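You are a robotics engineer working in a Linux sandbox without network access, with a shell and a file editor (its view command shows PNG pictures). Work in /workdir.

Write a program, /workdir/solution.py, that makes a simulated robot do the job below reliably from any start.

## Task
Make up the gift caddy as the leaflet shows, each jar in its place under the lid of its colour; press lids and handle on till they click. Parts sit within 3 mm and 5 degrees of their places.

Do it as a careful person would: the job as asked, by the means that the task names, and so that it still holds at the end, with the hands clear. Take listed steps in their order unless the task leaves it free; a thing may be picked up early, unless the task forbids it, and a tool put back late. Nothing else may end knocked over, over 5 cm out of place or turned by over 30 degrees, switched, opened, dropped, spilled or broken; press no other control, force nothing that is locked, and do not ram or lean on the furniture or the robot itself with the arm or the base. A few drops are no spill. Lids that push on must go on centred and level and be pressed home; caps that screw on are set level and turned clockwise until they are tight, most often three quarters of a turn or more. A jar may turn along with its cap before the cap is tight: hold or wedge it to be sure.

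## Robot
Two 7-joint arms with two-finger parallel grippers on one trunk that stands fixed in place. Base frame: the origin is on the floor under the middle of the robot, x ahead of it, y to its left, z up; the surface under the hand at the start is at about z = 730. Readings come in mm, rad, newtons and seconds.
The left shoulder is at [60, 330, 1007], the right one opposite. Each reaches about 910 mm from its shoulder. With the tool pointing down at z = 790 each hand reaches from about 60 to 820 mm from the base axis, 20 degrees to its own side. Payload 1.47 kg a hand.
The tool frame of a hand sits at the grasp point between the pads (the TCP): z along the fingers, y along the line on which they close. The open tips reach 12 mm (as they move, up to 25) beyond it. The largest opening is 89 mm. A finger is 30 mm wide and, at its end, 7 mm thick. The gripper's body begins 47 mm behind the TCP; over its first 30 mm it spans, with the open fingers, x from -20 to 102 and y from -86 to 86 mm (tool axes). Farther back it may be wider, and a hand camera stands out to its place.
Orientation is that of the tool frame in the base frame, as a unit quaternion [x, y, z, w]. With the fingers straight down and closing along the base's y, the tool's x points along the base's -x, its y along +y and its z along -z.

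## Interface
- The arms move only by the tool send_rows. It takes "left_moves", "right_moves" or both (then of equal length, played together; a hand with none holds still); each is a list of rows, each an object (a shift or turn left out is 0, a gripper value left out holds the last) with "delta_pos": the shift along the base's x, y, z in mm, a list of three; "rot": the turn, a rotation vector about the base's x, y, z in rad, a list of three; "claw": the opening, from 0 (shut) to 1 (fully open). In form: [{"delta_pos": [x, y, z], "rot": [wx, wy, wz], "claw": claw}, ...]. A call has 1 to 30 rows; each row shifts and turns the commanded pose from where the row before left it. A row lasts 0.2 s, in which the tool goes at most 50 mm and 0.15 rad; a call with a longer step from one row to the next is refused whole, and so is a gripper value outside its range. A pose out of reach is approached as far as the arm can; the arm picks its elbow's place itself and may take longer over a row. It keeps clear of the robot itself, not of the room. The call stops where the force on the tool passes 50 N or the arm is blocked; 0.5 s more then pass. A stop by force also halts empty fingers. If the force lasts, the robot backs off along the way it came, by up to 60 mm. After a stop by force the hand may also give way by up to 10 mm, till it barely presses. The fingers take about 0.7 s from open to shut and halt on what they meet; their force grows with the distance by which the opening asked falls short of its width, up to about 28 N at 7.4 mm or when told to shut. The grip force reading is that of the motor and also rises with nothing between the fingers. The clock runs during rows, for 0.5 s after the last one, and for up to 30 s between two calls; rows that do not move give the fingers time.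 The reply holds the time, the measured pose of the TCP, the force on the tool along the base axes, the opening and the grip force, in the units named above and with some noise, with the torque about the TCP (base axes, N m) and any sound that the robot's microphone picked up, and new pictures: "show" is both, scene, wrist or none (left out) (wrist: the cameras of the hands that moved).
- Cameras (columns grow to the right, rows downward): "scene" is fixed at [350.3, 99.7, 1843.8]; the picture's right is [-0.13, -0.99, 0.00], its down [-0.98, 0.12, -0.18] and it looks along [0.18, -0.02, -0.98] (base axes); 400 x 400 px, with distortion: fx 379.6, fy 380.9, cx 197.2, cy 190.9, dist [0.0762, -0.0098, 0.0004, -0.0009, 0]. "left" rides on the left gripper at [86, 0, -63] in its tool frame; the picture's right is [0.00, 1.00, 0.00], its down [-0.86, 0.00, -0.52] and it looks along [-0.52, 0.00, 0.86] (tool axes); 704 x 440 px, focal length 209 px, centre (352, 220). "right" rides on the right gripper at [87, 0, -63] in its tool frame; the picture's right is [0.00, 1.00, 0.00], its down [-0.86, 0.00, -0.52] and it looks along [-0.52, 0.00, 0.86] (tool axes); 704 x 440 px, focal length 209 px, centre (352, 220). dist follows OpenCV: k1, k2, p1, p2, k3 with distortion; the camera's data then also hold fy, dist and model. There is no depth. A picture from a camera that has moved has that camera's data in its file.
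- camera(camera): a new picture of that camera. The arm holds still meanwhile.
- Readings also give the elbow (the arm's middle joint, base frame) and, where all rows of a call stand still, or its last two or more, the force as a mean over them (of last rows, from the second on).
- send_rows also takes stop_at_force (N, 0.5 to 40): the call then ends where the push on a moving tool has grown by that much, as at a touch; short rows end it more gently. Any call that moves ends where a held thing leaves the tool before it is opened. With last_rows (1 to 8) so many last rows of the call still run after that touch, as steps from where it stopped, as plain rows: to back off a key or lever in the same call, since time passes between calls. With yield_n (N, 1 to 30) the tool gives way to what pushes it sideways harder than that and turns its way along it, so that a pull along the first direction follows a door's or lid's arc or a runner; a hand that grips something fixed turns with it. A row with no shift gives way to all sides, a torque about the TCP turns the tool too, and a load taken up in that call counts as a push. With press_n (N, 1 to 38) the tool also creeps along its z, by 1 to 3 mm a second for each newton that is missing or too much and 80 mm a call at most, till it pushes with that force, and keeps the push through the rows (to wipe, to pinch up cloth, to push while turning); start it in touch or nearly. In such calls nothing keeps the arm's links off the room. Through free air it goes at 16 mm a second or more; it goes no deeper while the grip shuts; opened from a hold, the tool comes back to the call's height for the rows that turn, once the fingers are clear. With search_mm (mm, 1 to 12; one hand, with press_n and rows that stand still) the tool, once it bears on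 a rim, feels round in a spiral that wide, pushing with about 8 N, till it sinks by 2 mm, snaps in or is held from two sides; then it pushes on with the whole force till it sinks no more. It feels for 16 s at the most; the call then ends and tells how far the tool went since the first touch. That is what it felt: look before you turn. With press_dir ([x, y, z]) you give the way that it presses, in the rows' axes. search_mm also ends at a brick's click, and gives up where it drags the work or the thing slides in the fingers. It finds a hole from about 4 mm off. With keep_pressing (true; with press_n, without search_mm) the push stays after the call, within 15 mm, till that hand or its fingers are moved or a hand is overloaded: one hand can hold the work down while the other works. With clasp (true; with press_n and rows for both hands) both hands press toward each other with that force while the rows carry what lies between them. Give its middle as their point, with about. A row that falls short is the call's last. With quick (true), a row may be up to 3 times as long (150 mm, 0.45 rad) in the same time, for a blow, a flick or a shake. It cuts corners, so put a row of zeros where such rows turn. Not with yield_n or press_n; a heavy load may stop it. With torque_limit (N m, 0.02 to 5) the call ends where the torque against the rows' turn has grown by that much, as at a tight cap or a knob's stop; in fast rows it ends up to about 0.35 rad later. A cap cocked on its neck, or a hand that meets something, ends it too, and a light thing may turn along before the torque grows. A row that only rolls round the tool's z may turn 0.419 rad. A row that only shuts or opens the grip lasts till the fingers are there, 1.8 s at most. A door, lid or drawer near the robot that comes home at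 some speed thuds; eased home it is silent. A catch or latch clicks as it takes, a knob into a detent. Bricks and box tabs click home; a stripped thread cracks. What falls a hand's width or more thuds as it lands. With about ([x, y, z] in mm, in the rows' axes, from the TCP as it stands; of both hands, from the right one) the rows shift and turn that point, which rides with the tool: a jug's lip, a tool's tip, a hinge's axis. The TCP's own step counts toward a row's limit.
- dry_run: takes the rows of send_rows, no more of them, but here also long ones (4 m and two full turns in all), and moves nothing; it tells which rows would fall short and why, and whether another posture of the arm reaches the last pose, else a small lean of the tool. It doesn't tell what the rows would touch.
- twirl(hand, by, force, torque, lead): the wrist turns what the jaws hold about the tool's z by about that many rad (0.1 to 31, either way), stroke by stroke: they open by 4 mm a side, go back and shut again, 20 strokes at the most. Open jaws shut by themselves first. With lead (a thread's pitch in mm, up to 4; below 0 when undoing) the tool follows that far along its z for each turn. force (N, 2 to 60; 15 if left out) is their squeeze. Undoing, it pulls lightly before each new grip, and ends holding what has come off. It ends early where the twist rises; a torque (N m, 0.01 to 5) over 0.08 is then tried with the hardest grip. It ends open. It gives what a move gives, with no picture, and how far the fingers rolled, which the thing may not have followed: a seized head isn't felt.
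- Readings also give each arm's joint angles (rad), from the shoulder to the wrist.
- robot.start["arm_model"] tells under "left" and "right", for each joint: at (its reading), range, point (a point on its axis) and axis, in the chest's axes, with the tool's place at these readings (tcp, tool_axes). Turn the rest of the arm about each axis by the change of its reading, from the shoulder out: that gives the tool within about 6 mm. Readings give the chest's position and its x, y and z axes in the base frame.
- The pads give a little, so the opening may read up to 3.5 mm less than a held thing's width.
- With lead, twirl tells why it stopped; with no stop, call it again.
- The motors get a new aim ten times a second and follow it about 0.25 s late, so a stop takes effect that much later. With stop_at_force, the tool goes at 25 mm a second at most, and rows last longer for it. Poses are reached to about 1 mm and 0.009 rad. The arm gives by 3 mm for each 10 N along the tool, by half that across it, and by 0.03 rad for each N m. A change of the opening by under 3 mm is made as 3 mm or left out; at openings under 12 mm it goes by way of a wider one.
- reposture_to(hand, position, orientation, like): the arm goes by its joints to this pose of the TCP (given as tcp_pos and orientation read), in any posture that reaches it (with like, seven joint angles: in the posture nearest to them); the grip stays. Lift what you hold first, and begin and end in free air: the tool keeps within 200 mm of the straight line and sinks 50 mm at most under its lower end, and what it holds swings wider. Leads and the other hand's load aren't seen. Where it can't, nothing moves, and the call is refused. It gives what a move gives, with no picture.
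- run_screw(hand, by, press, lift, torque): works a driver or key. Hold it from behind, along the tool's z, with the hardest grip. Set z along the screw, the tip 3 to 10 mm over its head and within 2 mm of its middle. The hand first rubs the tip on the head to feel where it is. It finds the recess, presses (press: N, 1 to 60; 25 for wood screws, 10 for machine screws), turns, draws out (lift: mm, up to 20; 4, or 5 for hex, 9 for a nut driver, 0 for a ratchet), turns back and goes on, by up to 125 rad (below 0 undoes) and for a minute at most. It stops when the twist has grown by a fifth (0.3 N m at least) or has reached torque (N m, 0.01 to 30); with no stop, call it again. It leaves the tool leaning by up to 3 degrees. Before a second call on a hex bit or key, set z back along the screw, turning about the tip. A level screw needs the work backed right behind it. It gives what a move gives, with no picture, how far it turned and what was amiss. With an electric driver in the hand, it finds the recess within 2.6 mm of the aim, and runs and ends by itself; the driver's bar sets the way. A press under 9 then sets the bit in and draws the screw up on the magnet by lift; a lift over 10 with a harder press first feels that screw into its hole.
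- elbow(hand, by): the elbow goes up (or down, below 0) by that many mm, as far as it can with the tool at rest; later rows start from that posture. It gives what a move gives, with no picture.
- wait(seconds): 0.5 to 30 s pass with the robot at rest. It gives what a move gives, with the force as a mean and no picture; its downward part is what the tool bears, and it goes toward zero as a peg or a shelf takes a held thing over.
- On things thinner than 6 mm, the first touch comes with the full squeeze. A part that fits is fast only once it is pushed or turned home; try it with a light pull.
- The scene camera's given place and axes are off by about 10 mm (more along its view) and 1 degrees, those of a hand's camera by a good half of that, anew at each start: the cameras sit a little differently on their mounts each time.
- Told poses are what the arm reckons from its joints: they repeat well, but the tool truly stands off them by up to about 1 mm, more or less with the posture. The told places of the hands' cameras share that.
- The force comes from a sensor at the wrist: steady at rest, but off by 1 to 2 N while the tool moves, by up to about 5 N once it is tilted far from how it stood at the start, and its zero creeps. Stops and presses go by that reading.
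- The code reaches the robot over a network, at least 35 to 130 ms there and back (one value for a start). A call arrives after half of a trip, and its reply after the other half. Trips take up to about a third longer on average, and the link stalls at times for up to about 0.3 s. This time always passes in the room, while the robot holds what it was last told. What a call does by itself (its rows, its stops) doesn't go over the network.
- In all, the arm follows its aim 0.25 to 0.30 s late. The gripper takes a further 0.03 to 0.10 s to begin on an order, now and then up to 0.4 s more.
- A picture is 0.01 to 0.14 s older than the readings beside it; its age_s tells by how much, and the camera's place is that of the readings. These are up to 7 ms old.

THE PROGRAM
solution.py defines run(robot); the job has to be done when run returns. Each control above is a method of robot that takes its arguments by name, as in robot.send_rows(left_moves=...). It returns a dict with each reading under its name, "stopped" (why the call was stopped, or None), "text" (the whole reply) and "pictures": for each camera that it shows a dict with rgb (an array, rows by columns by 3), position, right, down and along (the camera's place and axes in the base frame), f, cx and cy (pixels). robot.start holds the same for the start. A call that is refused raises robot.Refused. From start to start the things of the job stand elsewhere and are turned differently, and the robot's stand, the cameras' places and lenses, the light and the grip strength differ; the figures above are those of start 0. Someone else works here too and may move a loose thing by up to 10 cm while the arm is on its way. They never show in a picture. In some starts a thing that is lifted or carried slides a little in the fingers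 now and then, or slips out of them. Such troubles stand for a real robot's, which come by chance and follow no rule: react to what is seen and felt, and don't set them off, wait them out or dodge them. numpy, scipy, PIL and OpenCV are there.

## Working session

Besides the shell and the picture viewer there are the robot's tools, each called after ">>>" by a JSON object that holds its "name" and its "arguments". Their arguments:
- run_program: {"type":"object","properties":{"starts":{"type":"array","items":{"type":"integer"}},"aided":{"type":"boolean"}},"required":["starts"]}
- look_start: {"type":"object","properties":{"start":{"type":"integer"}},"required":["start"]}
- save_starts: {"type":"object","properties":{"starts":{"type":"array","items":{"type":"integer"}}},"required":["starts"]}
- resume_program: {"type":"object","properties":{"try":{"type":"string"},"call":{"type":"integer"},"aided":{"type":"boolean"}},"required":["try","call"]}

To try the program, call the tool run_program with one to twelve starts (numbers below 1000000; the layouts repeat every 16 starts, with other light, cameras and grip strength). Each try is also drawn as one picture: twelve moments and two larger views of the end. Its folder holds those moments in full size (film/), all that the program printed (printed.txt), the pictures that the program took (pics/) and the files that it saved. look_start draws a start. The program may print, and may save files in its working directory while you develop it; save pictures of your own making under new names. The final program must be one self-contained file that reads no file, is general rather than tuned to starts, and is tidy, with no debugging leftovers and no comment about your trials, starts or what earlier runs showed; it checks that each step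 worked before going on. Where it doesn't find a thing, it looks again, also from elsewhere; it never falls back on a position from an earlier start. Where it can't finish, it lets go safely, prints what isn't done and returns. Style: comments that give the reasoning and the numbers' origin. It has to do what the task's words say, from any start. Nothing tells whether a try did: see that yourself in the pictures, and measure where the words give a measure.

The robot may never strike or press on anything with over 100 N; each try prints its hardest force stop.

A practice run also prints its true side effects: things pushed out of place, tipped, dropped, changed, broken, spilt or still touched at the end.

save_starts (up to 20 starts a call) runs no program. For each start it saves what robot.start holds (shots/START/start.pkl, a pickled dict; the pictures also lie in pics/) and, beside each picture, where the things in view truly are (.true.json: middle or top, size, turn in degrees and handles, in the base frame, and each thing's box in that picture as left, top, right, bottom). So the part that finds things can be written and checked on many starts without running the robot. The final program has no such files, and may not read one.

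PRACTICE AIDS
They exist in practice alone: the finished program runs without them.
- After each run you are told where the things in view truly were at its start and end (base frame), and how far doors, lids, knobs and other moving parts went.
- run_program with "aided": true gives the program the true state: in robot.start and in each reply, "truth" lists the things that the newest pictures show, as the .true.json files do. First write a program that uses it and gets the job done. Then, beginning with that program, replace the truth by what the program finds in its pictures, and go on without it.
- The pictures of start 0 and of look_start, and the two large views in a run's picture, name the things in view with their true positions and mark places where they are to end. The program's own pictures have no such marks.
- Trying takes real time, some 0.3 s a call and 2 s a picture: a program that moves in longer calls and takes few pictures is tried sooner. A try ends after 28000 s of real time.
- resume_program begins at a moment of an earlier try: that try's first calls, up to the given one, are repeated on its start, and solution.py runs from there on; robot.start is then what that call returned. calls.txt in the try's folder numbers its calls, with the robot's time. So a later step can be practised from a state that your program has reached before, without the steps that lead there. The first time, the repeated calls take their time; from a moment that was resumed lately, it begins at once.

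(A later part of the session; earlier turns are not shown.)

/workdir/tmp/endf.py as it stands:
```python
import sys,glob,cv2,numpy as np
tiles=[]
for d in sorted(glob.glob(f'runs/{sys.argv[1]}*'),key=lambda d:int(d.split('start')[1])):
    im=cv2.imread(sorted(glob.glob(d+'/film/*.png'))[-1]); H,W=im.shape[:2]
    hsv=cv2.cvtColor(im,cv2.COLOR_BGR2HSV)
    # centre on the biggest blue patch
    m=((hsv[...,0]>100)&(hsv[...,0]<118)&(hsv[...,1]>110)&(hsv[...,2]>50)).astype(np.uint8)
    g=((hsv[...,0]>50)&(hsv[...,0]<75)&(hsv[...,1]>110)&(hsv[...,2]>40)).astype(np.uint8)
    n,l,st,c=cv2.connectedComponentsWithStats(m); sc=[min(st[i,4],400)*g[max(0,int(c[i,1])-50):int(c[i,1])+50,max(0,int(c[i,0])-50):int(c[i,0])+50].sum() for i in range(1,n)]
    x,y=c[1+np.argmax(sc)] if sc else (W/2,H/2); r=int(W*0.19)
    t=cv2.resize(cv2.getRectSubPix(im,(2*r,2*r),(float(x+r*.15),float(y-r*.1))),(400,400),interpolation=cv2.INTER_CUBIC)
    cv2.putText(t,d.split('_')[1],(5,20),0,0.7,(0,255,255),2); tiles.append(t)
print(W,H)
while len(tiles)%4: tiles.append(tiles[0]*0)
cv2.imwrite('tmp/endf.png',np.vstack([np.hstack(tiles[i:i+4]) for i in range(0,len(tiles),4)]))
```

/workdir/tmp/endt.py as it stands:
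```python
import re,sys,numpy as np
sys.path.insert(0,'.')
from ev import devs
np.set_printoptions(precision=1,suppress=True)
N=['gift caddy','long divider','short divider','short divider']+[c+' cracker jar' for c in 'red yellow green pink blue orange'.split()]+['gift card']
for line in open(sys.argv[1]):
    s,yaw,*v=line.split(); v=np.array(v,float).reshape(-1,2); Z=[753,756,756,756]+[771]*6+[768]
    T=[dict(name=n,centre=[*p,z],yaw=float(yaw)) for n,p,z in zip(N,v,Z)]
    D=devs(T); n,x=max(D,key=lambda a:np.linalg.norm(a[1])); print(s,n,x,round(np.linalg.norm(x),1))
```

```bash
cd /workdir && cat > tmp/e053.txt <<'E'
118 -102 729 70 732 69 725 34 740 104 783 132 768 61 754 -8 712 146 699 76 682 5 656 85
119 -96 697 87 702 86 698 51 706 122 744 155 737 82 730 11 673 161 667 91 658 19 623 93
120 -92 731 103 735 102 734 67 737 139 774 174 771 101 769 30 702 176 700 106 696 32 656 106
121 -97 735 181 739 180 735 145 743 216 782 247 773 176 767 105 711 256 703 185 694 114 661 190
122 -90 714 79 718 79 718 43 718 114 753 150 754 79 755 8 683 150 682 79 682 8 639 78
123 -99 707 124 711 123 706 88 717 159 758 189 747 118 736 46 686 199 677 128 665 58 633 135
124 -96 730 88 734 87 731 51 738 123 778 156 770 83 763 12 705 163 698 91 691 19 656 95
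125 -98 736 158 740 157 735 122 745 193 786 224 775 151 766 82 714 233 704 162 694 89 662 168
126 -106 727 121 731 120 722 85 741 154 787 179 766 110 747 41 716 200 698 129 677 59 655 141
127 -90 695 51 699 52 699 16 699 88 735 124 734 52 735 -21 663 123 663 51 663 -21 620 52
128 -91 714 82 718 82 718 46 719 118 755 153 754 83 754 10 683 155 683 84 682 10 640 83
129 -99 730 101 734 100 729 64 740 136 782 165 770 94 760 24 712 178 700 105 687 35 655 112
E
python tmp/endt.py tmp/e053.txt; python tmp/endf.py 053; for d in runs/053_*; do echo "== $d"; cat $d/printed.txt; done
```

```text
118 oraj [-1.3 -1.2  0. ] 1.8
119 bluj [1.2 1.  0. ] 1.6
120 bluj [0.4 1.8 0. ] 1.8
121 yelj [-2.2 -0.5  0. ] 2.2
122 redj [-1.2 -1.1  0. ] 1.7
123 bluj [ 1.2 -0.5  0. ] 1.3
124 yelj [-0.2 -1.   0. ] 1.0
125 oraj [-0.8 -2.   0. ] 2.2
126 redj [1.6 0.1 0. ] 1.6
127 yelj [-1.5  1.   0. ] 1.8
128 bluj [0.5 1.7 0. ] 1.8
129 gifc [-1.8 -1.1  0. ] 2.1
640 400
== runs/053_start118
Trying again: the long divider doesn't go into its slot.
Trying again: the red jar slipped out of the fingers.
Trying again: the green lid caught on the jar's rim.
== runs/053_start119
Trying again: the red lid slipped out of the fingers.
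== runs/053_start120
== runs/053_start121
== runs/053_start122
== runs/053_start123
== runs/053_start124
== runs/053_start125
== runs/053_start126
Trying again: the second short divider doesn't go into its slot.
Trying again: the green jar slipped out of the fingers.
Trying again: the card has been moved.
Trying again: the fingers missed the card.
== runs/053_start127
== runs/053_start128
Trying again: the fingers missed the orange lid.
Trying again: the orange lid has been moved.
== runs/053_start129
```

View /workdir/tmp/endf.png

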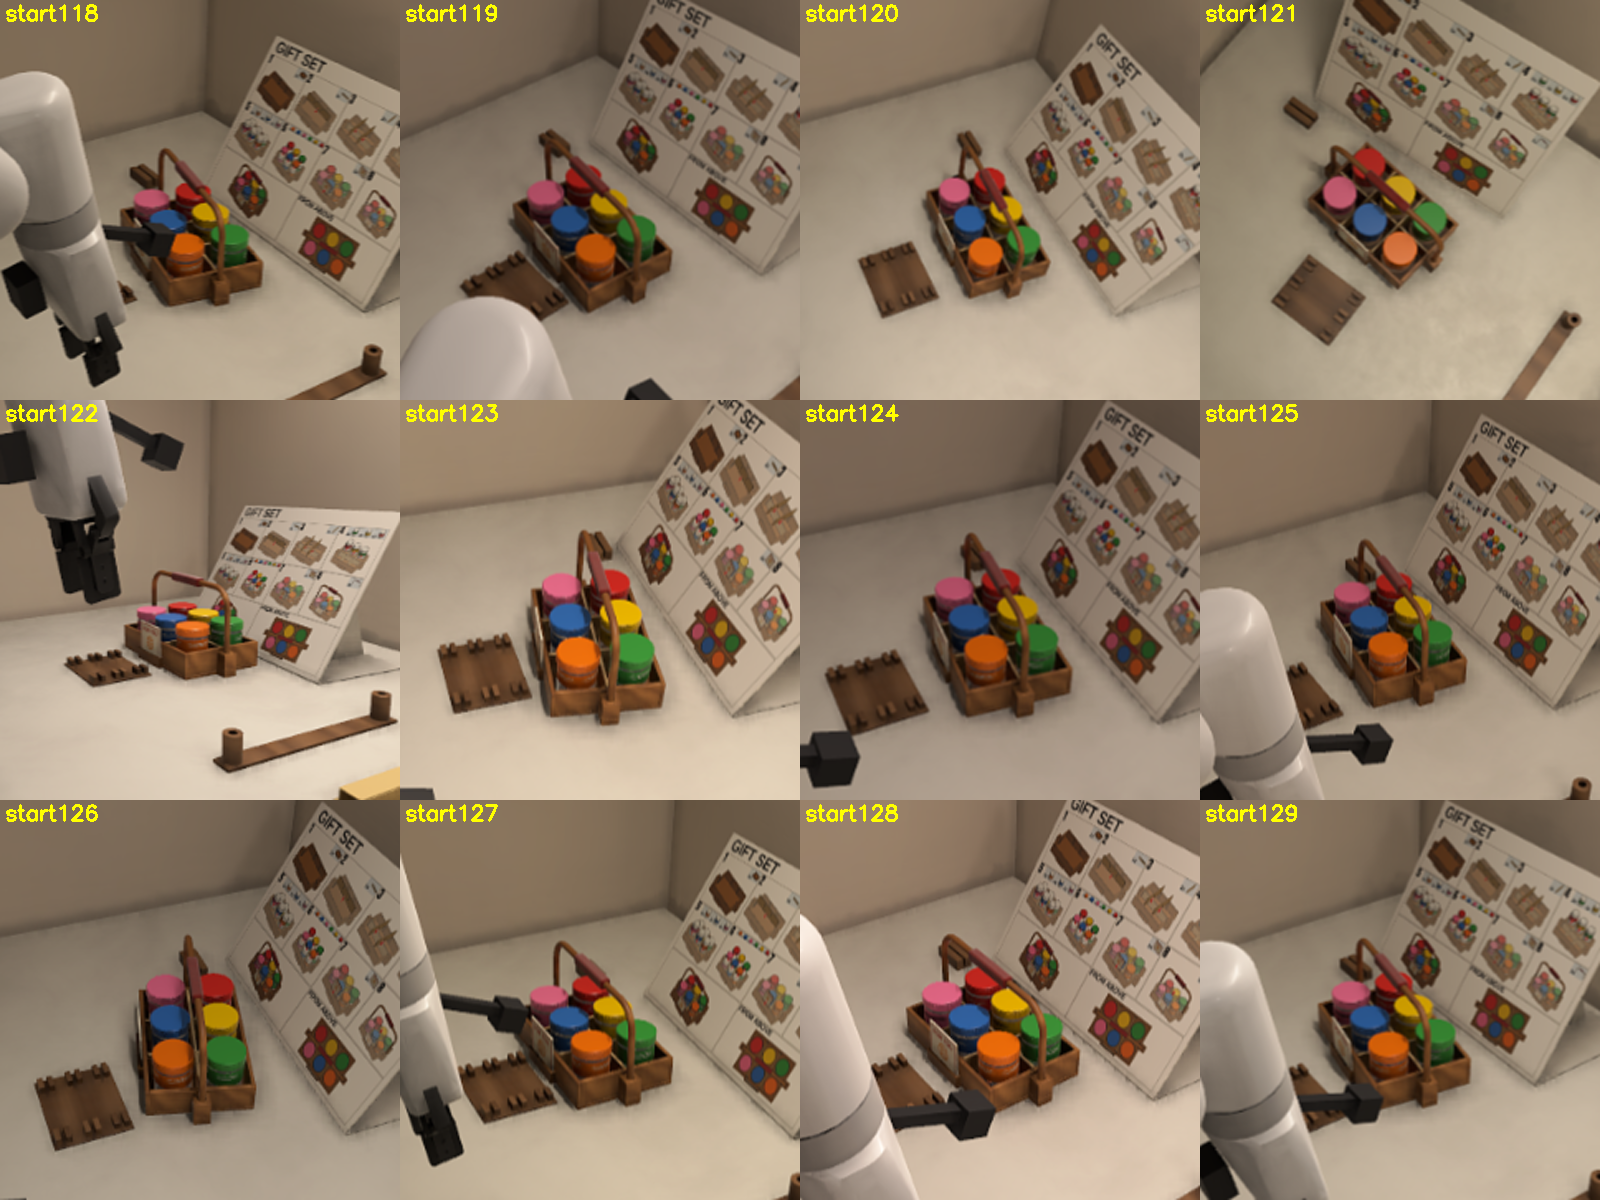

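```bash
cd /workdir && sed -n 420,900p solution.py
```

```text
    [box((-140, 140), (-15, 15), (-STAND_FLOOR, 0))] + [tube(12, (x, 0, 0), (x, 0, 35.5)) for x in (-123, 123)],
    [rectangle((-140, 140), (-15, 15), -2)] + [circle(11.8, 35.5, x=x) for x in (-123, 123)])

# The leaflet's board stands in its frame's x-z plane and leans back with it.
LEAFLET = Shape([box((-213, 213), (-3, 8), (0, 480))], [line((-210, 0, 300), (-210, 0, 4), (210, 0, 4), (210, 0, 300))])
BEHIND_LEAFLET = box((-195, 195), (7, 100), (0, 480))     # less the few mm by which its pose may be off


# ---------------------------------------------------------------- the hand (tool frame)

WIDE_OPEN = 88.8
PAD_WIDTH = 30.0


def tip_length(opening):
    """How far the tips reach beyond the TCP: they swing on 55 mm links, from 12 mm to 25 mm."""
    return np.sqrt(55 ** 2 - (opening / 2 - 8.9) ** 2) - 29.8


def fingers(opening):
    """Each finger as boxes: its 7 mm end, its shank, and the links that flare out behind it."""
    tip, inner = tip_length(opening), opening / 2
    steps = ((0, 12, 7), (12, 42, 14), (42, 60, 30), (60, 85, 45))   # from, to behind the tip; thickness
    return [box((-15, 15), (side * inner, side * (inner + thick)), (tip - back, tip - front))
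            for side in (1, -1) for front, back, thick in steps]


HAND_BODY = [
    box((-26, 32), (-55, 55), (-90, -44)),       # housing, front part
    box((-38, 40), (-48, 48), (-190, -90)),      # housing, back part and flange
    box((-58, -33), (-19, 19), (-121, -81)),     # cable box
]
HAND_CAMERA = box((40, 114), (-46, 46), (-102, -60))
CAMERA_AT = np.array([86.0, 0, -64])


@functools.cache
def hand_skin(opening):
    """Rows of a point on the hand and the radius that it stands for: the finger ends are known
    closely, the rest only to some 4 mm."""
    parts = fingers(opening)
    fine, coarse = parts[:2] + parts[4:6], parts[2:4] + parts[6:] + HAND_BODY + [HAND_CAMERA]
    return np.vstack([np.c_[points, np.full(len(points), radius)]
                      for solids, spacing, radius in ((fine, 8, 0), (coarse, 16, 4))
                      for points in (solid.skin(spacing) for solid in solids)])


def pad_points(opening):
    """Points half way between the pads, as rows of point and radius."""
    return np.array([(x, 0, tip_length(opening) - back, 0) for x in (-12, 0, 12) for back in (0, 10, 20)])


def pinch(x, level, yaw, tilt, width):
    """The tool's pose, in a thing's frame, for taking it from above at x. The fingers' lowest
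    corner is at the given level, and the more they lean, the nearer that corner they touch."""
    axes, slant = tool_axes(yaw, tilt), np.sin(np.radians(tilt))
    aside = np.clip(18 * slant, -7, 7)
    touch = x, 0, level + PAD_WIDTH / 2 * abs(slant) - aside * slant
    return pose(touch - axes @ (-aside, 0, tip_length(width)), axes)


def fingertips_on(point, axes):
    """The tool's pose in which the shut fingers touch a point from above; if they lean, with a corner."""
    return pose(point - axes @ (np.clip(-100 * axes[2, 0], -13, 13), 0, tip_length(0)), axes)


# The outline of the open fingers' ends as the hand's own camera sees it. Their edges are rounded,
# so it lies a little inside the boxes above.
FINGER_OUTLINE = Shape([], [edge for s in (1, -1) for edge in (
    line((-11, s * 45.8, 12.2), (11, s * 45.8, 12.2), spacing=1),
    line((-15, s * 44.85, 7), (-15, s * 44.85, -20), spacing=1),
    line((15, s * 47.5, 10.2), (15, s * 50, 10.2), spacing=0.3),
    line((15, s * 52.1, 8), (15, s * 52.1, 2), spacing=0.5))])


# ---------------------------------------------------------------- pictures and edge fitting

def lookup(image, pixels):
    """Bilinear values of an image at an array of (column, row) places."""
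    flat = pixels.reshape(-1, 2).astype(np.float32)
    # remap takes a table with fewer than 32767 rows and columns.
    table = np.resize(flat, (len(flat) // 512 + 1, 512, 2))
    values = cv2.remap(image, table, None, cv2.INTER_LINEAR, borderMode=cv2.BORDER_REPLICATE)
    return values.reshape(-1, *image.shape[2:])[:len(flat)].reshape(*pixels.shape[:-1], *image.shape[2:])


def tint(colours):
    """Colours as complex numbers: the angle is the hue, the size the saturation."""
    return colours @ np.exp(2j * np.pi / 3 * np.arange(3)) / (colours.max(axis=-1) + 1e-6)


class View:
    """A hand camera's picture, the camera's pose, the parts of the hand that stand in the picture,
    and the colour that the bare table has for this camera."""

    def __init__(self, picture, camera, blind=(), white=None):
        self.rgb, self.camera, self.blind, self.white = picture["rgb"], camera, list(blind), white
        self.focal = picture["f"]
        # The told centre counts from the picture's corner, array indices from the first pixel's middle.
        self.centre = np.array([picture["cx"], picture["cy"]]) - 0.5
        self.smooth = cv2.GaussianBlur(self.rgb.astype(np.float32), (0, 0), 0.6)

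    @property
    def eye(self):
        return self.camera[:3, 3]

    def project(self, points):
        local = (points - self.eye) @ self.camera[:3, :3]
        return self.centre + self.focal * local[..., :2] / np.maximum(local[..., 2:], 1e-3)

    def tints(self, points):
        return tint(lookup(self.smooth, self.project(points)) / self.white)

    def rays(self, pixels):
        """Unit rays through pixels, in the camera's own axes."""
        return unit(np.c_[(pixels - self.centre) / self.focal, np.ones(len(pixels))])

    def shows(self, points, others=()):
        pixels = self.project(points)
        seen = ((pixels > 3) & (pixels < np.array(self.rgb.shape[1::-1]) - 4)).all(axis=1)
        for solids, grow in ((self.blind, 1.5), (others, -0.4)):
            for solid in solids:
                seen[seen] = ~solid.hides(self.eye, points[seen], grow)
        return seen

    def depths(self, solids):
        """How far each pixel sees until it meets one of the solids; 2 m at the most."""
        rows, columns = self.rgb.shape[:2]
        ends = carry(self.camera, 2000 * self.rays(np.mgrid[2:rows:4, 2:columns:4][::-1].reshape(2, -1).T))
        depths = 2000 * np.min([solid.entry(self.eye, ends, 1.5) for solid in solids], axis=0).astype(np.float32)
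        nearest = cv2.erode(depths.reshape(rows // 4, -1), None)
        return cv2.resize(nearest, (columns, rows), interpolation=cv2.INTER_NEAREST)

    def clear(self):
        """1 at each pixel that the hand leaves free; 0 at the others and round the border."""
        return np.pad(self.depths(self.blind)[1:-1, 1:-1] == 2000, 1).astype(np.float32)

    def outline(self, edges, T):
        """Where the rows of an edge table lie for this view (base frame), and their directions."""
        points, ways, radii = carry(T, edges[:, :3]), edges[:, 3:6] @ T[:3, :3].T, edges[:, 6:]
        across = np.cross(ways, points - self.eye)
        sight = 1 - (radii / np.linalg.norm(across, axis=1, keepdims=True)) ** 2
        # A rod that is seen end-on has no outline along it; such rows get no direction.
        return points + radii * unit(across) / np.sqrt(np.maximum(sight, 0.1)), ways * (sight > 0.1)


def nudge(freedom, amounts):
    """A small change of pose along the named freedoms (mm, degrees)."""
    change = dict.fromkeys(("x", "y", "z", "roll", "pitch", "yaw"), 0.0)
    change.update(zip(freedom, amounts))
    values = np.array(list(change.values()))
    return pose(values[:3], Rotation.from_rotvec(np.radians(values[3:])).as_matrix())


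PROFILE_STEP = 0.5      # pixels
FAINT_EDGE = 0.035      # change of colour per pixel, as a share of the brightness, that counts half


def edge_profiles(shape, T, views, freedom, others, width):
    """For each visible edge point: how strong an edge the picture shows at each offset across
    it, and how many pixels it moves that way per unit of each freedom."""
    offsets = np.arange(-width, width + 0.1, PROFILE_STEP)
    solids = [solid.placed(T) for solid in shape.opaque] + list(others)
    strengths, slopes = [np.zeros((0, len(offsets) - 2))], [np.zeros((0, len(freedom)))]
    for view in views:
        points, ways = view.outline(shape.edges, T)
        along = view.project(points + ways) - view.project(points)
        # An edge seen nearly end-on covers too few pixels to count.
        seen = view.shows(points, solids) & (np.linalg.norm(along, axis=1) > 0.2)
        if not seen.any():
            continue
        pixels, along = view.project(points[seen]), unit(along[seen])
        normals = along[:, ::-1] * (1, -1)
        across = pixels[:, None] + offsets[:, None] * normals[:, None]
        colours = sum(lookup(view.smooth, across + step * along[:, None]) for step in (-1, 0, 1)) / 3
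        change = np.linalg.norm(colours[:, 2:] - colours[:, :-2], axis=2) / (2 * PROFILE_STEP)
        strengths.append(change / (np.linalg.norm(colours, axis=2).mean(axis=1, keepdims=True) + 60))
        moved = [view.project(view.outline(shape.edges[seen], T @ nudge(freedom, step))[0])
                 for step in 0.1 * np.eye(len(freedom))]
        slopes.append(np.array([((m - pixels) * normals).sum(axis=1) / 0.1 for m in moved]).T)
    return np.vstack(strengths), np.vstack(slopes)


def best_on_grid(strengths, slopes, spans):
    """The change of pose, each freedom within its span, that lays the most points on edges."""
    pace = np.sqrt((slopes ** 2).mean(axis=0)) + 1e-6
    # Steps of about 0.8 pixels, but no more than some 10000 trials in all.
    most = int(10000 ** (1 / len(spans))) // 2
    counts = np.clip(np.ceil(spans * pace / 0.8), 1, most).astype(int)
    trials = np.array(list(itertools.product(*[np.linspace(-s, s, 2 * n + 1) for s, n in zip(spans, counts)])))
    thin = slice(None, None, len(slopes) // 500 + 1)
    scores = strengths[thin] / (strengths[thin] + FAINT_EDGE)
    columns = np.rint(trials @ slopes[thin].T / PROFILE_STEP).astype(int) + scores.shape[1] // 2
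    total = scores[np.arange(len(scores)), np.clip(columns, 0, scores.shape[1] - 1)].mean(axis=1)
    # Of two equally good poses take the one nearer the guess.
    return trials[np.argmax(total - 0.01 * ((trials / spans) ** 2).sum(axis=1))]


def nearest_peaks(strengths):
    """Offset (pixels) and trust (0 to 1) of the edge that lies nearest the middle of each profile."""
    left, mid, right = strengths[:, :-2], strengths[:, 1:-1], strengths[:, 2:]
    offsets = (np.arange(mid.shape[1]) - mid.shape[1] // 2) * PROFILE_STEP
    trust = (mid >= left) * (mid > right) * mid ** 2 / (mid ** 2 + FAINT_EDGE ** 2)
    pick = np.arange(len(mid)), np.argmax(trust / (1 + offsets ** 2), axis=1)
    summit = (right - left) / (2 * (2 * mid - left - right) + 1e-9) * PROFILE_STEP
    return np.where(trust[pick] > 0, offsets[pick[1]] + summit[pick], 0), trust[pick]


def fit(shape, T, views, spans, others=()):
    """Lays a shape's edges on the pictures' edges. spans tells, by freedom in the shape's own
    frame, how far the pose may be off. Gives the pose and its support: the share of the edges
    in view that the pictures bear out, 0 if too little is in view."""
    freedom, spans = list(spans), np.array(list(spans.values()), float)
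    strengths, slopes = edge_profiles(shape, T, views, freedom, others, 2)
    if len(slopes) < 12:
        return T, 0.0
    width = min(40, int(np.percentile(np.abs(slopes) @ spans, 90)) + 2)
    amounts = best_on_grid(*edge_profiles(shape, T, views, freedom, others, width), spans)
    for tolerance in (1.0, 0.7, 0.5, 0.5):
        strengths, slopes = edge_profiles(shape, T @ nudge(freedom, amounts), views, freedom, others, 3)
        if len(slopes) < 12:
            return T, 0.0
        offsets, trust = nearest_peaks(strengths)
        weights = trust / (1 + (offsets / tolerance) ** 2) ** 2
        # A freedom that the pictures hardly show stays near the guess.
        hold = 4 / spans ** 2
        normal = slopes.T @ (slopes * weights[:, None]) + np.diag(hold)
        amounts = amounts + np.linalg.solve(normal, slopes.T @ (weights * offsets) - hold * amounts)
    return T @ nudge(freedom, amounts), float(np.mean(trust * (np.abs(offsets) < 0.8)))


# ---------------------------------------------------------------- finding the camera's true mount

def matched_rays(views):
    """Features that two views share: both views' numbers and the ray in each (camera axes)."""
    sift = cv2.SIFT_create(contrastThreshold=0.02, enable_precise_upscale=True)
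    found = []
    for view in views:
        keys, codes = sift.detectAndCompute(cv2.cvtColor(view.rgb, cv2.COLOR_RGB2GRAY), None)
        pixels = np.array([key.pt for key in keys])
        found.append((pixels, np.sqrt(codes / codes.sum(axis=1, keepdims=True))))
    rows = []
    for i, j in itertools.combinations(range(len(views)), 2):
        pairs = cv2.BFMatcher().knnMatch(found[i][1], found[j][1], k=2)
        clear = [(a.queryIdx, a.trainIdx) for a, b in pairs if a.distance < 0.75 * b.distance]
        first, second = np.array(clear, int).reshape(-1, 2).T
        u, v = found[i][0][first], found[j][0][second]
        # What stays at its place in the picture is part of the hand.
        rows.append(np.c_[np.tile((i, j), (len(u), 1)), views[i].rays(u), views[j].rays(v)][
            np.linalg.norm(u - v, axis=1) > 4])
    return np.vstack(rows)


def crossings(cameras, matches):
    """Where each match's two rays pass each other, and the angle (rad) by which they miss."""
    A, B = cameras[matches[:, 0].astype(int)], cameras[matches[:, 1].astype(int)]
    a = np.einsum("nij,nj->ni", A[:, :3, :3], matches[:, 2:5])
    b = np.einsum("nij,nj->ni", B[:, :3, :3], matches[:, 5:8])
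    base, normal = B[:, :3, 3] - A[:, :3, 3], np.cross(a, b)
    square = (normal ** 2).sum(axis=1) + 1e-12
    s, t = ((np.cross(base, ray) * normal).sum(axis=1) / square for ray in (b, a))
    miss = (unit(normal) * base).sum(axis=1) / np.hypot(s, t)
    return A[:, :3, 3] + s[:, None] * a, np.where((s > 60) & (t > 60), miss, 1.0)


def calibrate(pictures, tools, mount):
    """The camera's pose in the tool frame, from pictures taken at the given tool poses with the
    fingers wide open, starting from the told mount. Also gives points of the room, triangulated.

    The room's features, seen from several sides, fix how the camera is turned but only roughly
    where it sits; the fingers, whose size is known, then fix the place to a few tenths of a mm."""
    views = [View(picture, tool @ mount) for picture, tool in zip(pictures, tools)]
    matches = matched_rays(views)
    points, miss = crossings(np.array([view.camera for view in views]), matches)
    matches = matches[(np.abs(miss) < 0.06) & (np.abs(points[:, 2] - TABLE - 150) < 220)]
    # Of all pictures' median only the hand is left sharp.
    median = dict(pictures[0], rgb=np.median([picture["rgb"] for picture in pictures], axis=0))

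    def poses(x):
        changes = x.reshape(-1, 6)
        turns = Rotation.from_rotvec(np.radians(changes[:, 3:])).as_matrix()
        own, *slack = [pose(change[:3], turn) for change, turn in zip(changes, turns)]
        return mount @ own, np.array([tool @ play @ mount @ own for tool, play in zip(tools, slack)])

    def misfit(x, softness, spread):
        pixels = crossings(poses(x)[1], matches)[1] * views[0].focal / softness
        return np.r_[np.sign(pixels) * np.sqrt(np.log1p(pixels ** 2)) * softness / 0.3, x / spread]

    # Each told tool pose may be off by some 0.5 mm and 0.1 degrees of its own.
    play = np.tile([0.5] * 3 + [0.1] * 3, len(tools))
    x = np.zeros(6 + len(play))
    for softness, place_spread, span in ((8, 15, 0), (3, 15, 0), (1, 15, 7), (0.5, 0.1, 2), (0.5, 0.1, 1)):
        spread = np.r_[[place_spread] * 3, [1.0] * 3, play]
        x = least_squares(misfit, x, args=(softness, spread), x_scale=spread, max_nfev=12).x
        if span:
            mount, x[:6] = poses(x)[0], 0
            off = fit(FINGER_OUTLINE, pose(), [View(median, mount)], dict(x=span, y=span, z=span))[0]
            mount = shifted(mount, -off[:3, 3])
    points, miss = crossings(poses(x)[1], matches)
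    return mount, points[np.abs(miss) * views[0].focal < 0.7]


# ---------------------------------------------------------------- searching the table

class Plan:
    """A part of the table as if seen from straight above. Each view is laid onto a level plane;
    only the edges that truly lie at that plane's height fall on each other in all of them."""

    CELL = 2.0

    def __init__(self, views, low, high):
        self.views, self.corner = views, np.array(low, float)
        self.size = tuple(int(n) for n in (np.array(high) - low) / self.CELL)
        self.places = np.dstack(np.meshgrid(*[np.arange(n) for n in self.size])) * self.CELL + self.corner
        self.edges = functools.cache(self.edges)

    def laid(self, view, z):
        """The view's colours on the plane, and how sharply it sees each cell (0: not at all)."""
        lens = np.array([[view.focal, 0, view.centre[0]], [0, view.focal, view.centre[1]], [0, 0, 1]])
        cells = np.array([[self.CELL, 0, self.corner[0]], [0, self.CELL, self.corner[1]], [0, 0, z], [0, 0, 1]])
        warp = lens @ inverse(view.camera)[:3] @ cells
        colours, clear = (cv2.warpPerspective(image, warp, self.size, flags=cv2.INTER_LINEAR | cv2.WARP_INVERSE_MAP)
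                          for image in (view.smooth, view.clear))
        height, aside = view.eye[2] - z, self.places - view.eye[:2]
        ahead = aside @ view.camera[:2, 2] > height * view.camera[2, 2]
        # The solid angle under which the camera sees a cell, scaled to 1 for 300 mm straight below.
        angle = 300 ** 2 * max(height, 0) / ((aside ** 2).sum(axis=2) + height ** 2) ** 1.5
        return colours, (clear * ahead * angle).astype(np.float32)

    def edges(self, z):
        """For each cell a complex number: its size tells how clear an edge lies there at this
        height, its angle is twice the edge's direction, so that dark and light sides count alike."""
        total, weights = 0, 0.05
        for view in self.views:
            colours, weight = self.laid(view, z)
            dx, dy = (cv2.Sobel(colours, -1, *order, scale=1 / 8) for order in ((1, 0), (0, 1)))
            doubled = ((dy - 1j * dx) ** 2).sum(axis=2)
            strength = np.sqrt(np.abs(doubled)) / (np.linalg.norm(colours, axis=2) + 60)
            total = total + weight * doubled / (np.abs(doubled) + 1e-6) * strength / (strength + FAINT_EDGE)
            weights = weights + weight
        return total / weights

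    def places_for(self, shape, base, levels, yaws, count):
        """The likeliest poses of a shape that stands at height base, judged by its level edges at
        the given heights above that; each height counts alike."""
        lying = shape.edges[np.abs(shape.edges[:, 5]) < 0.7]
        rows = [lying[np.abs(lying[:, 2] - level) < 1] for level in levels]
        padded = [fft.next_fast_len(n + 80) for n in self.size[::-1]]
        fields = [fft.fft2(self.edges(base + level), padded) for level in levels]
        scores = []
        for yaw in yaws:
            spectrum = 0
            for field, edges in zip(fields, rows):
                ways = (edges[:, 3] + 1j * edges[:, 4]) * np.exp(1j * np.radians(yaw))
                points = (edges[:, 0] + 1j * edges[:, 1]) * np.exp(1j * np.radians(yaw)) + 1j * ways * edges[:, 6]
                stencil = np.zeros(padded, np.complex64)
                cells = [np.rint(part / self.CELL).astype(int) for part in (points.imag, points.real)]
                np.add.at(stencil, tuple(cells), ways ** 2 / len(edges) / len(levels))
                spectrum = spectrum + field * np.conj(fft.fft2(stencil))
            scores.append(fft.ifft2(spectrum).real[:self.size[1], :self.size[0]].astype(np.float32))
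        best, turn = np.max(scores, axis=0), np.argmax(scores, axis=0)
        peaks = np.argwhere((best == cv2.dilate(best, np.ones((13, 13)))) & (best > 0.03))
        peaks = sorted(map(tuple, peaks), key=lambda cell: -best[cell])[:count]
        return [standing(*self.places[cell], base, yaws[turn[cell]]) for cell in peaks]


# ---------------------------------------------------------------- reading the pictures

# For each colour, with the table taken as white: its hue in degrees (red 0, green 120), how far that
# may be off, and the saturation that sets it apart from the wood. The dividers' pale wood has a hue
# of 36, more where it is overexposed; the caddy's dark wood has 26.
COLOURS = dict(red=(1, 20, 0.4), orange=(23, 20, 0.6), yellow=(50, 20, 0.55), green=(124, 20, 0.2),
               blue=(-140, 20, 0.2), pink=(-28, 20, 0.2), pale=(48, 17, 0.13))


def white_of(views):
    """The colour of the table, which is mostly bare, in the view where it is least shaded."""
    spots = np.array(list(itertools.product(range(330, 850, 20), range(-450, 450, 20), [TABLE])))
    colours = (lookup(view.smooth, view.project(spots[view.shows(spots)])) for view in views)
    return max((np.median(seen, axis=0) for seen in colours), key=sum)


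def tint_at(paint, T, views, solids, least=0.0):
    """The prevailing tint of a thing's paint at T; a patch counts only in the views that see it,
    and not just edge-on. It is grey unless the views together see more than the least share."""
    points, facing = carry(T, paint[:, :3]), unit(paint[:, 3:]) @ T[:3, :3].T
    seen = [view.shows(points, solids) & ((unit(view.eye - points) * facing).sum(axis=1) > 0.2) for view in views]
    tints = np.concatenate([view.tints(points)[patches] for view, patches in zip(views, seen)])
    return np.median(tints.real) + 1j * np.median(tints.imag) if len(tints) > least * len(paint) else 0j


def mismatch(found, colour):
    """Below 1 if a tint passes for that colour; a nearly grey one passes for none."""
    hue, slack, _ = COLOURS[colour]
    return abs(wrapped(np.degrees(np.angle(found)) - hue)) / slack + 4 * (abs(found) < 0.14)


class Silhouette:
    """Tells where a thing of one colour lies, however it has fallen: where its paint covers the most
    pixels of that colour in the views, and the fewest others that no known solid accounts for."""

    def __init__(self, paint, colour, views, solids):
        self.middle = paint[:, :3].mean(axis=0)
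        self.rng, self.views, self.maps = np.random.default_rng(0), views, []
        self.paint = self.rng.permutation(paint - (*self.middle, 0, 0, 0)).astype(np.float32)
        for view in views:
            tints = tint(cv2.GaussianBlur(view.smooth, (0, 0), 0.6) / view.white)
            has = (mismatch(tints, colour) < 1) & (np.abs(tints) > COLOURS[colour][2])
            self.maps.append(np.dstack([has * view.clear, ~has, view.depths(solids) * view.clear]))

    def discount(self, points):
        """The colour won't count where it may be that of another thing, given by its points."""
        for view, layers in zip(self.views, self.maps):
            own = np.ones(layers.shape[:2], np.float32)
            cv2.fillConvexPoly(own, cv2.convexHull(view.project(points).clip(-2000, 2000).astype(np.int32)), 0)
            layers[..., 0] *= cv2.erode(own, None)

    def covers(self, places, turns, blur=0.5, patches=None):
        """The score of each pose of the thing's middle. On blurred pictures a thin thing would drown
        in its surroundings, so these count the less against it."""
        points, facing = (self.paint[:patches, i:i + 3] @ turns.as_matrix().swapaxes(1, 2) for i in (0, 3))
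        # It rests on the table, or at most on a jar in the caddy.
        places[:, 2] = np.clip(places[:, 2], TABLE - points[..., 2].min(axis=1), TABLE + 80 + self.middle[2])
        points, total = points + places[:, None], 0
        for view, layers in zip(self.views, self.maps):
            layers = np.dstack([cv2.GaussianBlur(layers[..., :2], (0, 0), blur), layers[..., 2]])
            pro, contra, depths = lookup(layers, view.project(points)).transpose(2, 0, 1)
            sight = view.eye - points
            far = np.linalg.norm(sight, axis=2)
            votes = pro * (far < depths + 8 * blur + 6) - contra / (1 + blur) * (far < depths + 3)
            total += (votes * (facing * sight).sum(axis=2).clip(0) / far ** 3).sum(axis=1)
        return total

    def score(self, T):
        return self.covers(carry(T, [self.middle]), Rotation.from_matrix([T[:3, :3]]))[0]

    def search(self, low, high):
        """The best poses over a part of the table. Random poses climb by random steps, at first on
        blurred pictures and with few patches; the steps shrink, and the worse poses drop out."""
        spots = self.rng.uniform((*low, TABLE), (*high, TABLE + 100), (int(np.prod(np.subtract(high, low))), 3))
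        likely = sum(lookup(layers[..., 0], view.project(spots)) for view, layers in zip(self.views, self.maps))
        places, turns = spots[np.argsort(-likely)[:4000]], Rotation.random(4000, self.rng)
        keep, levers = np.argsort(-self.covers(places, turns, 5, 80)), self.paint[:, :3].std(axis=0) @ (1 - np.eye(3))
        for count, reach in zip(np.geomspace(120, 6, 24).astype(int), np.geomspace(20, 2, 24)):
            tries = np.repeat(keep[:count], 32)
            # Each pose also competes as it is.
            steps = self.rng.normal(size=(len(tries), 6)) * reach * self.rng.random((len(tries), 6)) ** 2
            steps[::32] = 0
            turns = turns[tries]
            places = places[tries] + turns.apply(steps[:, :3])
            turns = turns * Rotation.from_rotvec(steps[:, 3:] / levers)
            scores = self.covers(places, turns, reach / 4, 9000 // count).reshape(count, -1)
            keep = (32 * np.arange(count) + scores.argmax(axis=1))[np.argsort(-scores.max(axis=1))]
        return [pose(places[i] - turns[i].apply(self.middle), turns[i].as_matrix()) for i in keep]


def pocket_sign(T, views):
    """Above 0 if the caddy at T has its pocket on its -x side, where it breaks the even look of
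    the wall's foot (by 30 % and more; shadows alone make 10 %). 0 if that side is not in view."""
    spots = carry(T, list(itertools.product((-79, -82.5, -85), (-80, -60, 60, 80, -25, -8, 8, 25), [20])))
    changes = []
    for view in views:
        if view.shows(spots, CADDY.at(T)).all():
            beside, pocket = lookup(view.smooth, view.project(spots)).reshape(3, 2, 4, 3).mean(axis=2).swapaxes(0, 1)
            changes.append(np.linalg.norm(pocket - beside) / np.linalg.norm(beside) - 0.2)
    return np.median(changes) if changes else 0.0


def print_sign(T, views):
    """Above 0 if the card at T has its print on its -y face: the brightness then varies by over
    10 %, on the plain face by under 5 %. 0 if that face is not in view."""
    spots = carry(T, list(itertools.product(range(-28, 29, 2), [-2], range(22, 62, 2))))
    greys = [lookup(view.smooth, view.project(spots)).sum(axis=1) for view in views
             if unit(spots[0] - view.eye) @ T[:3, 1] > 0.25 and view.shows(spots).all()]
    return np.median([grey.std() / grey.mean() - 0.07 for grey in greys]) if greys else 0.0


def notch_sign(shape, T, views):
    """The higher, the better the views bear out a divider with its notches where T has them."""
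    return fit(shape, T, views, dict(x=0.5))[1]
```

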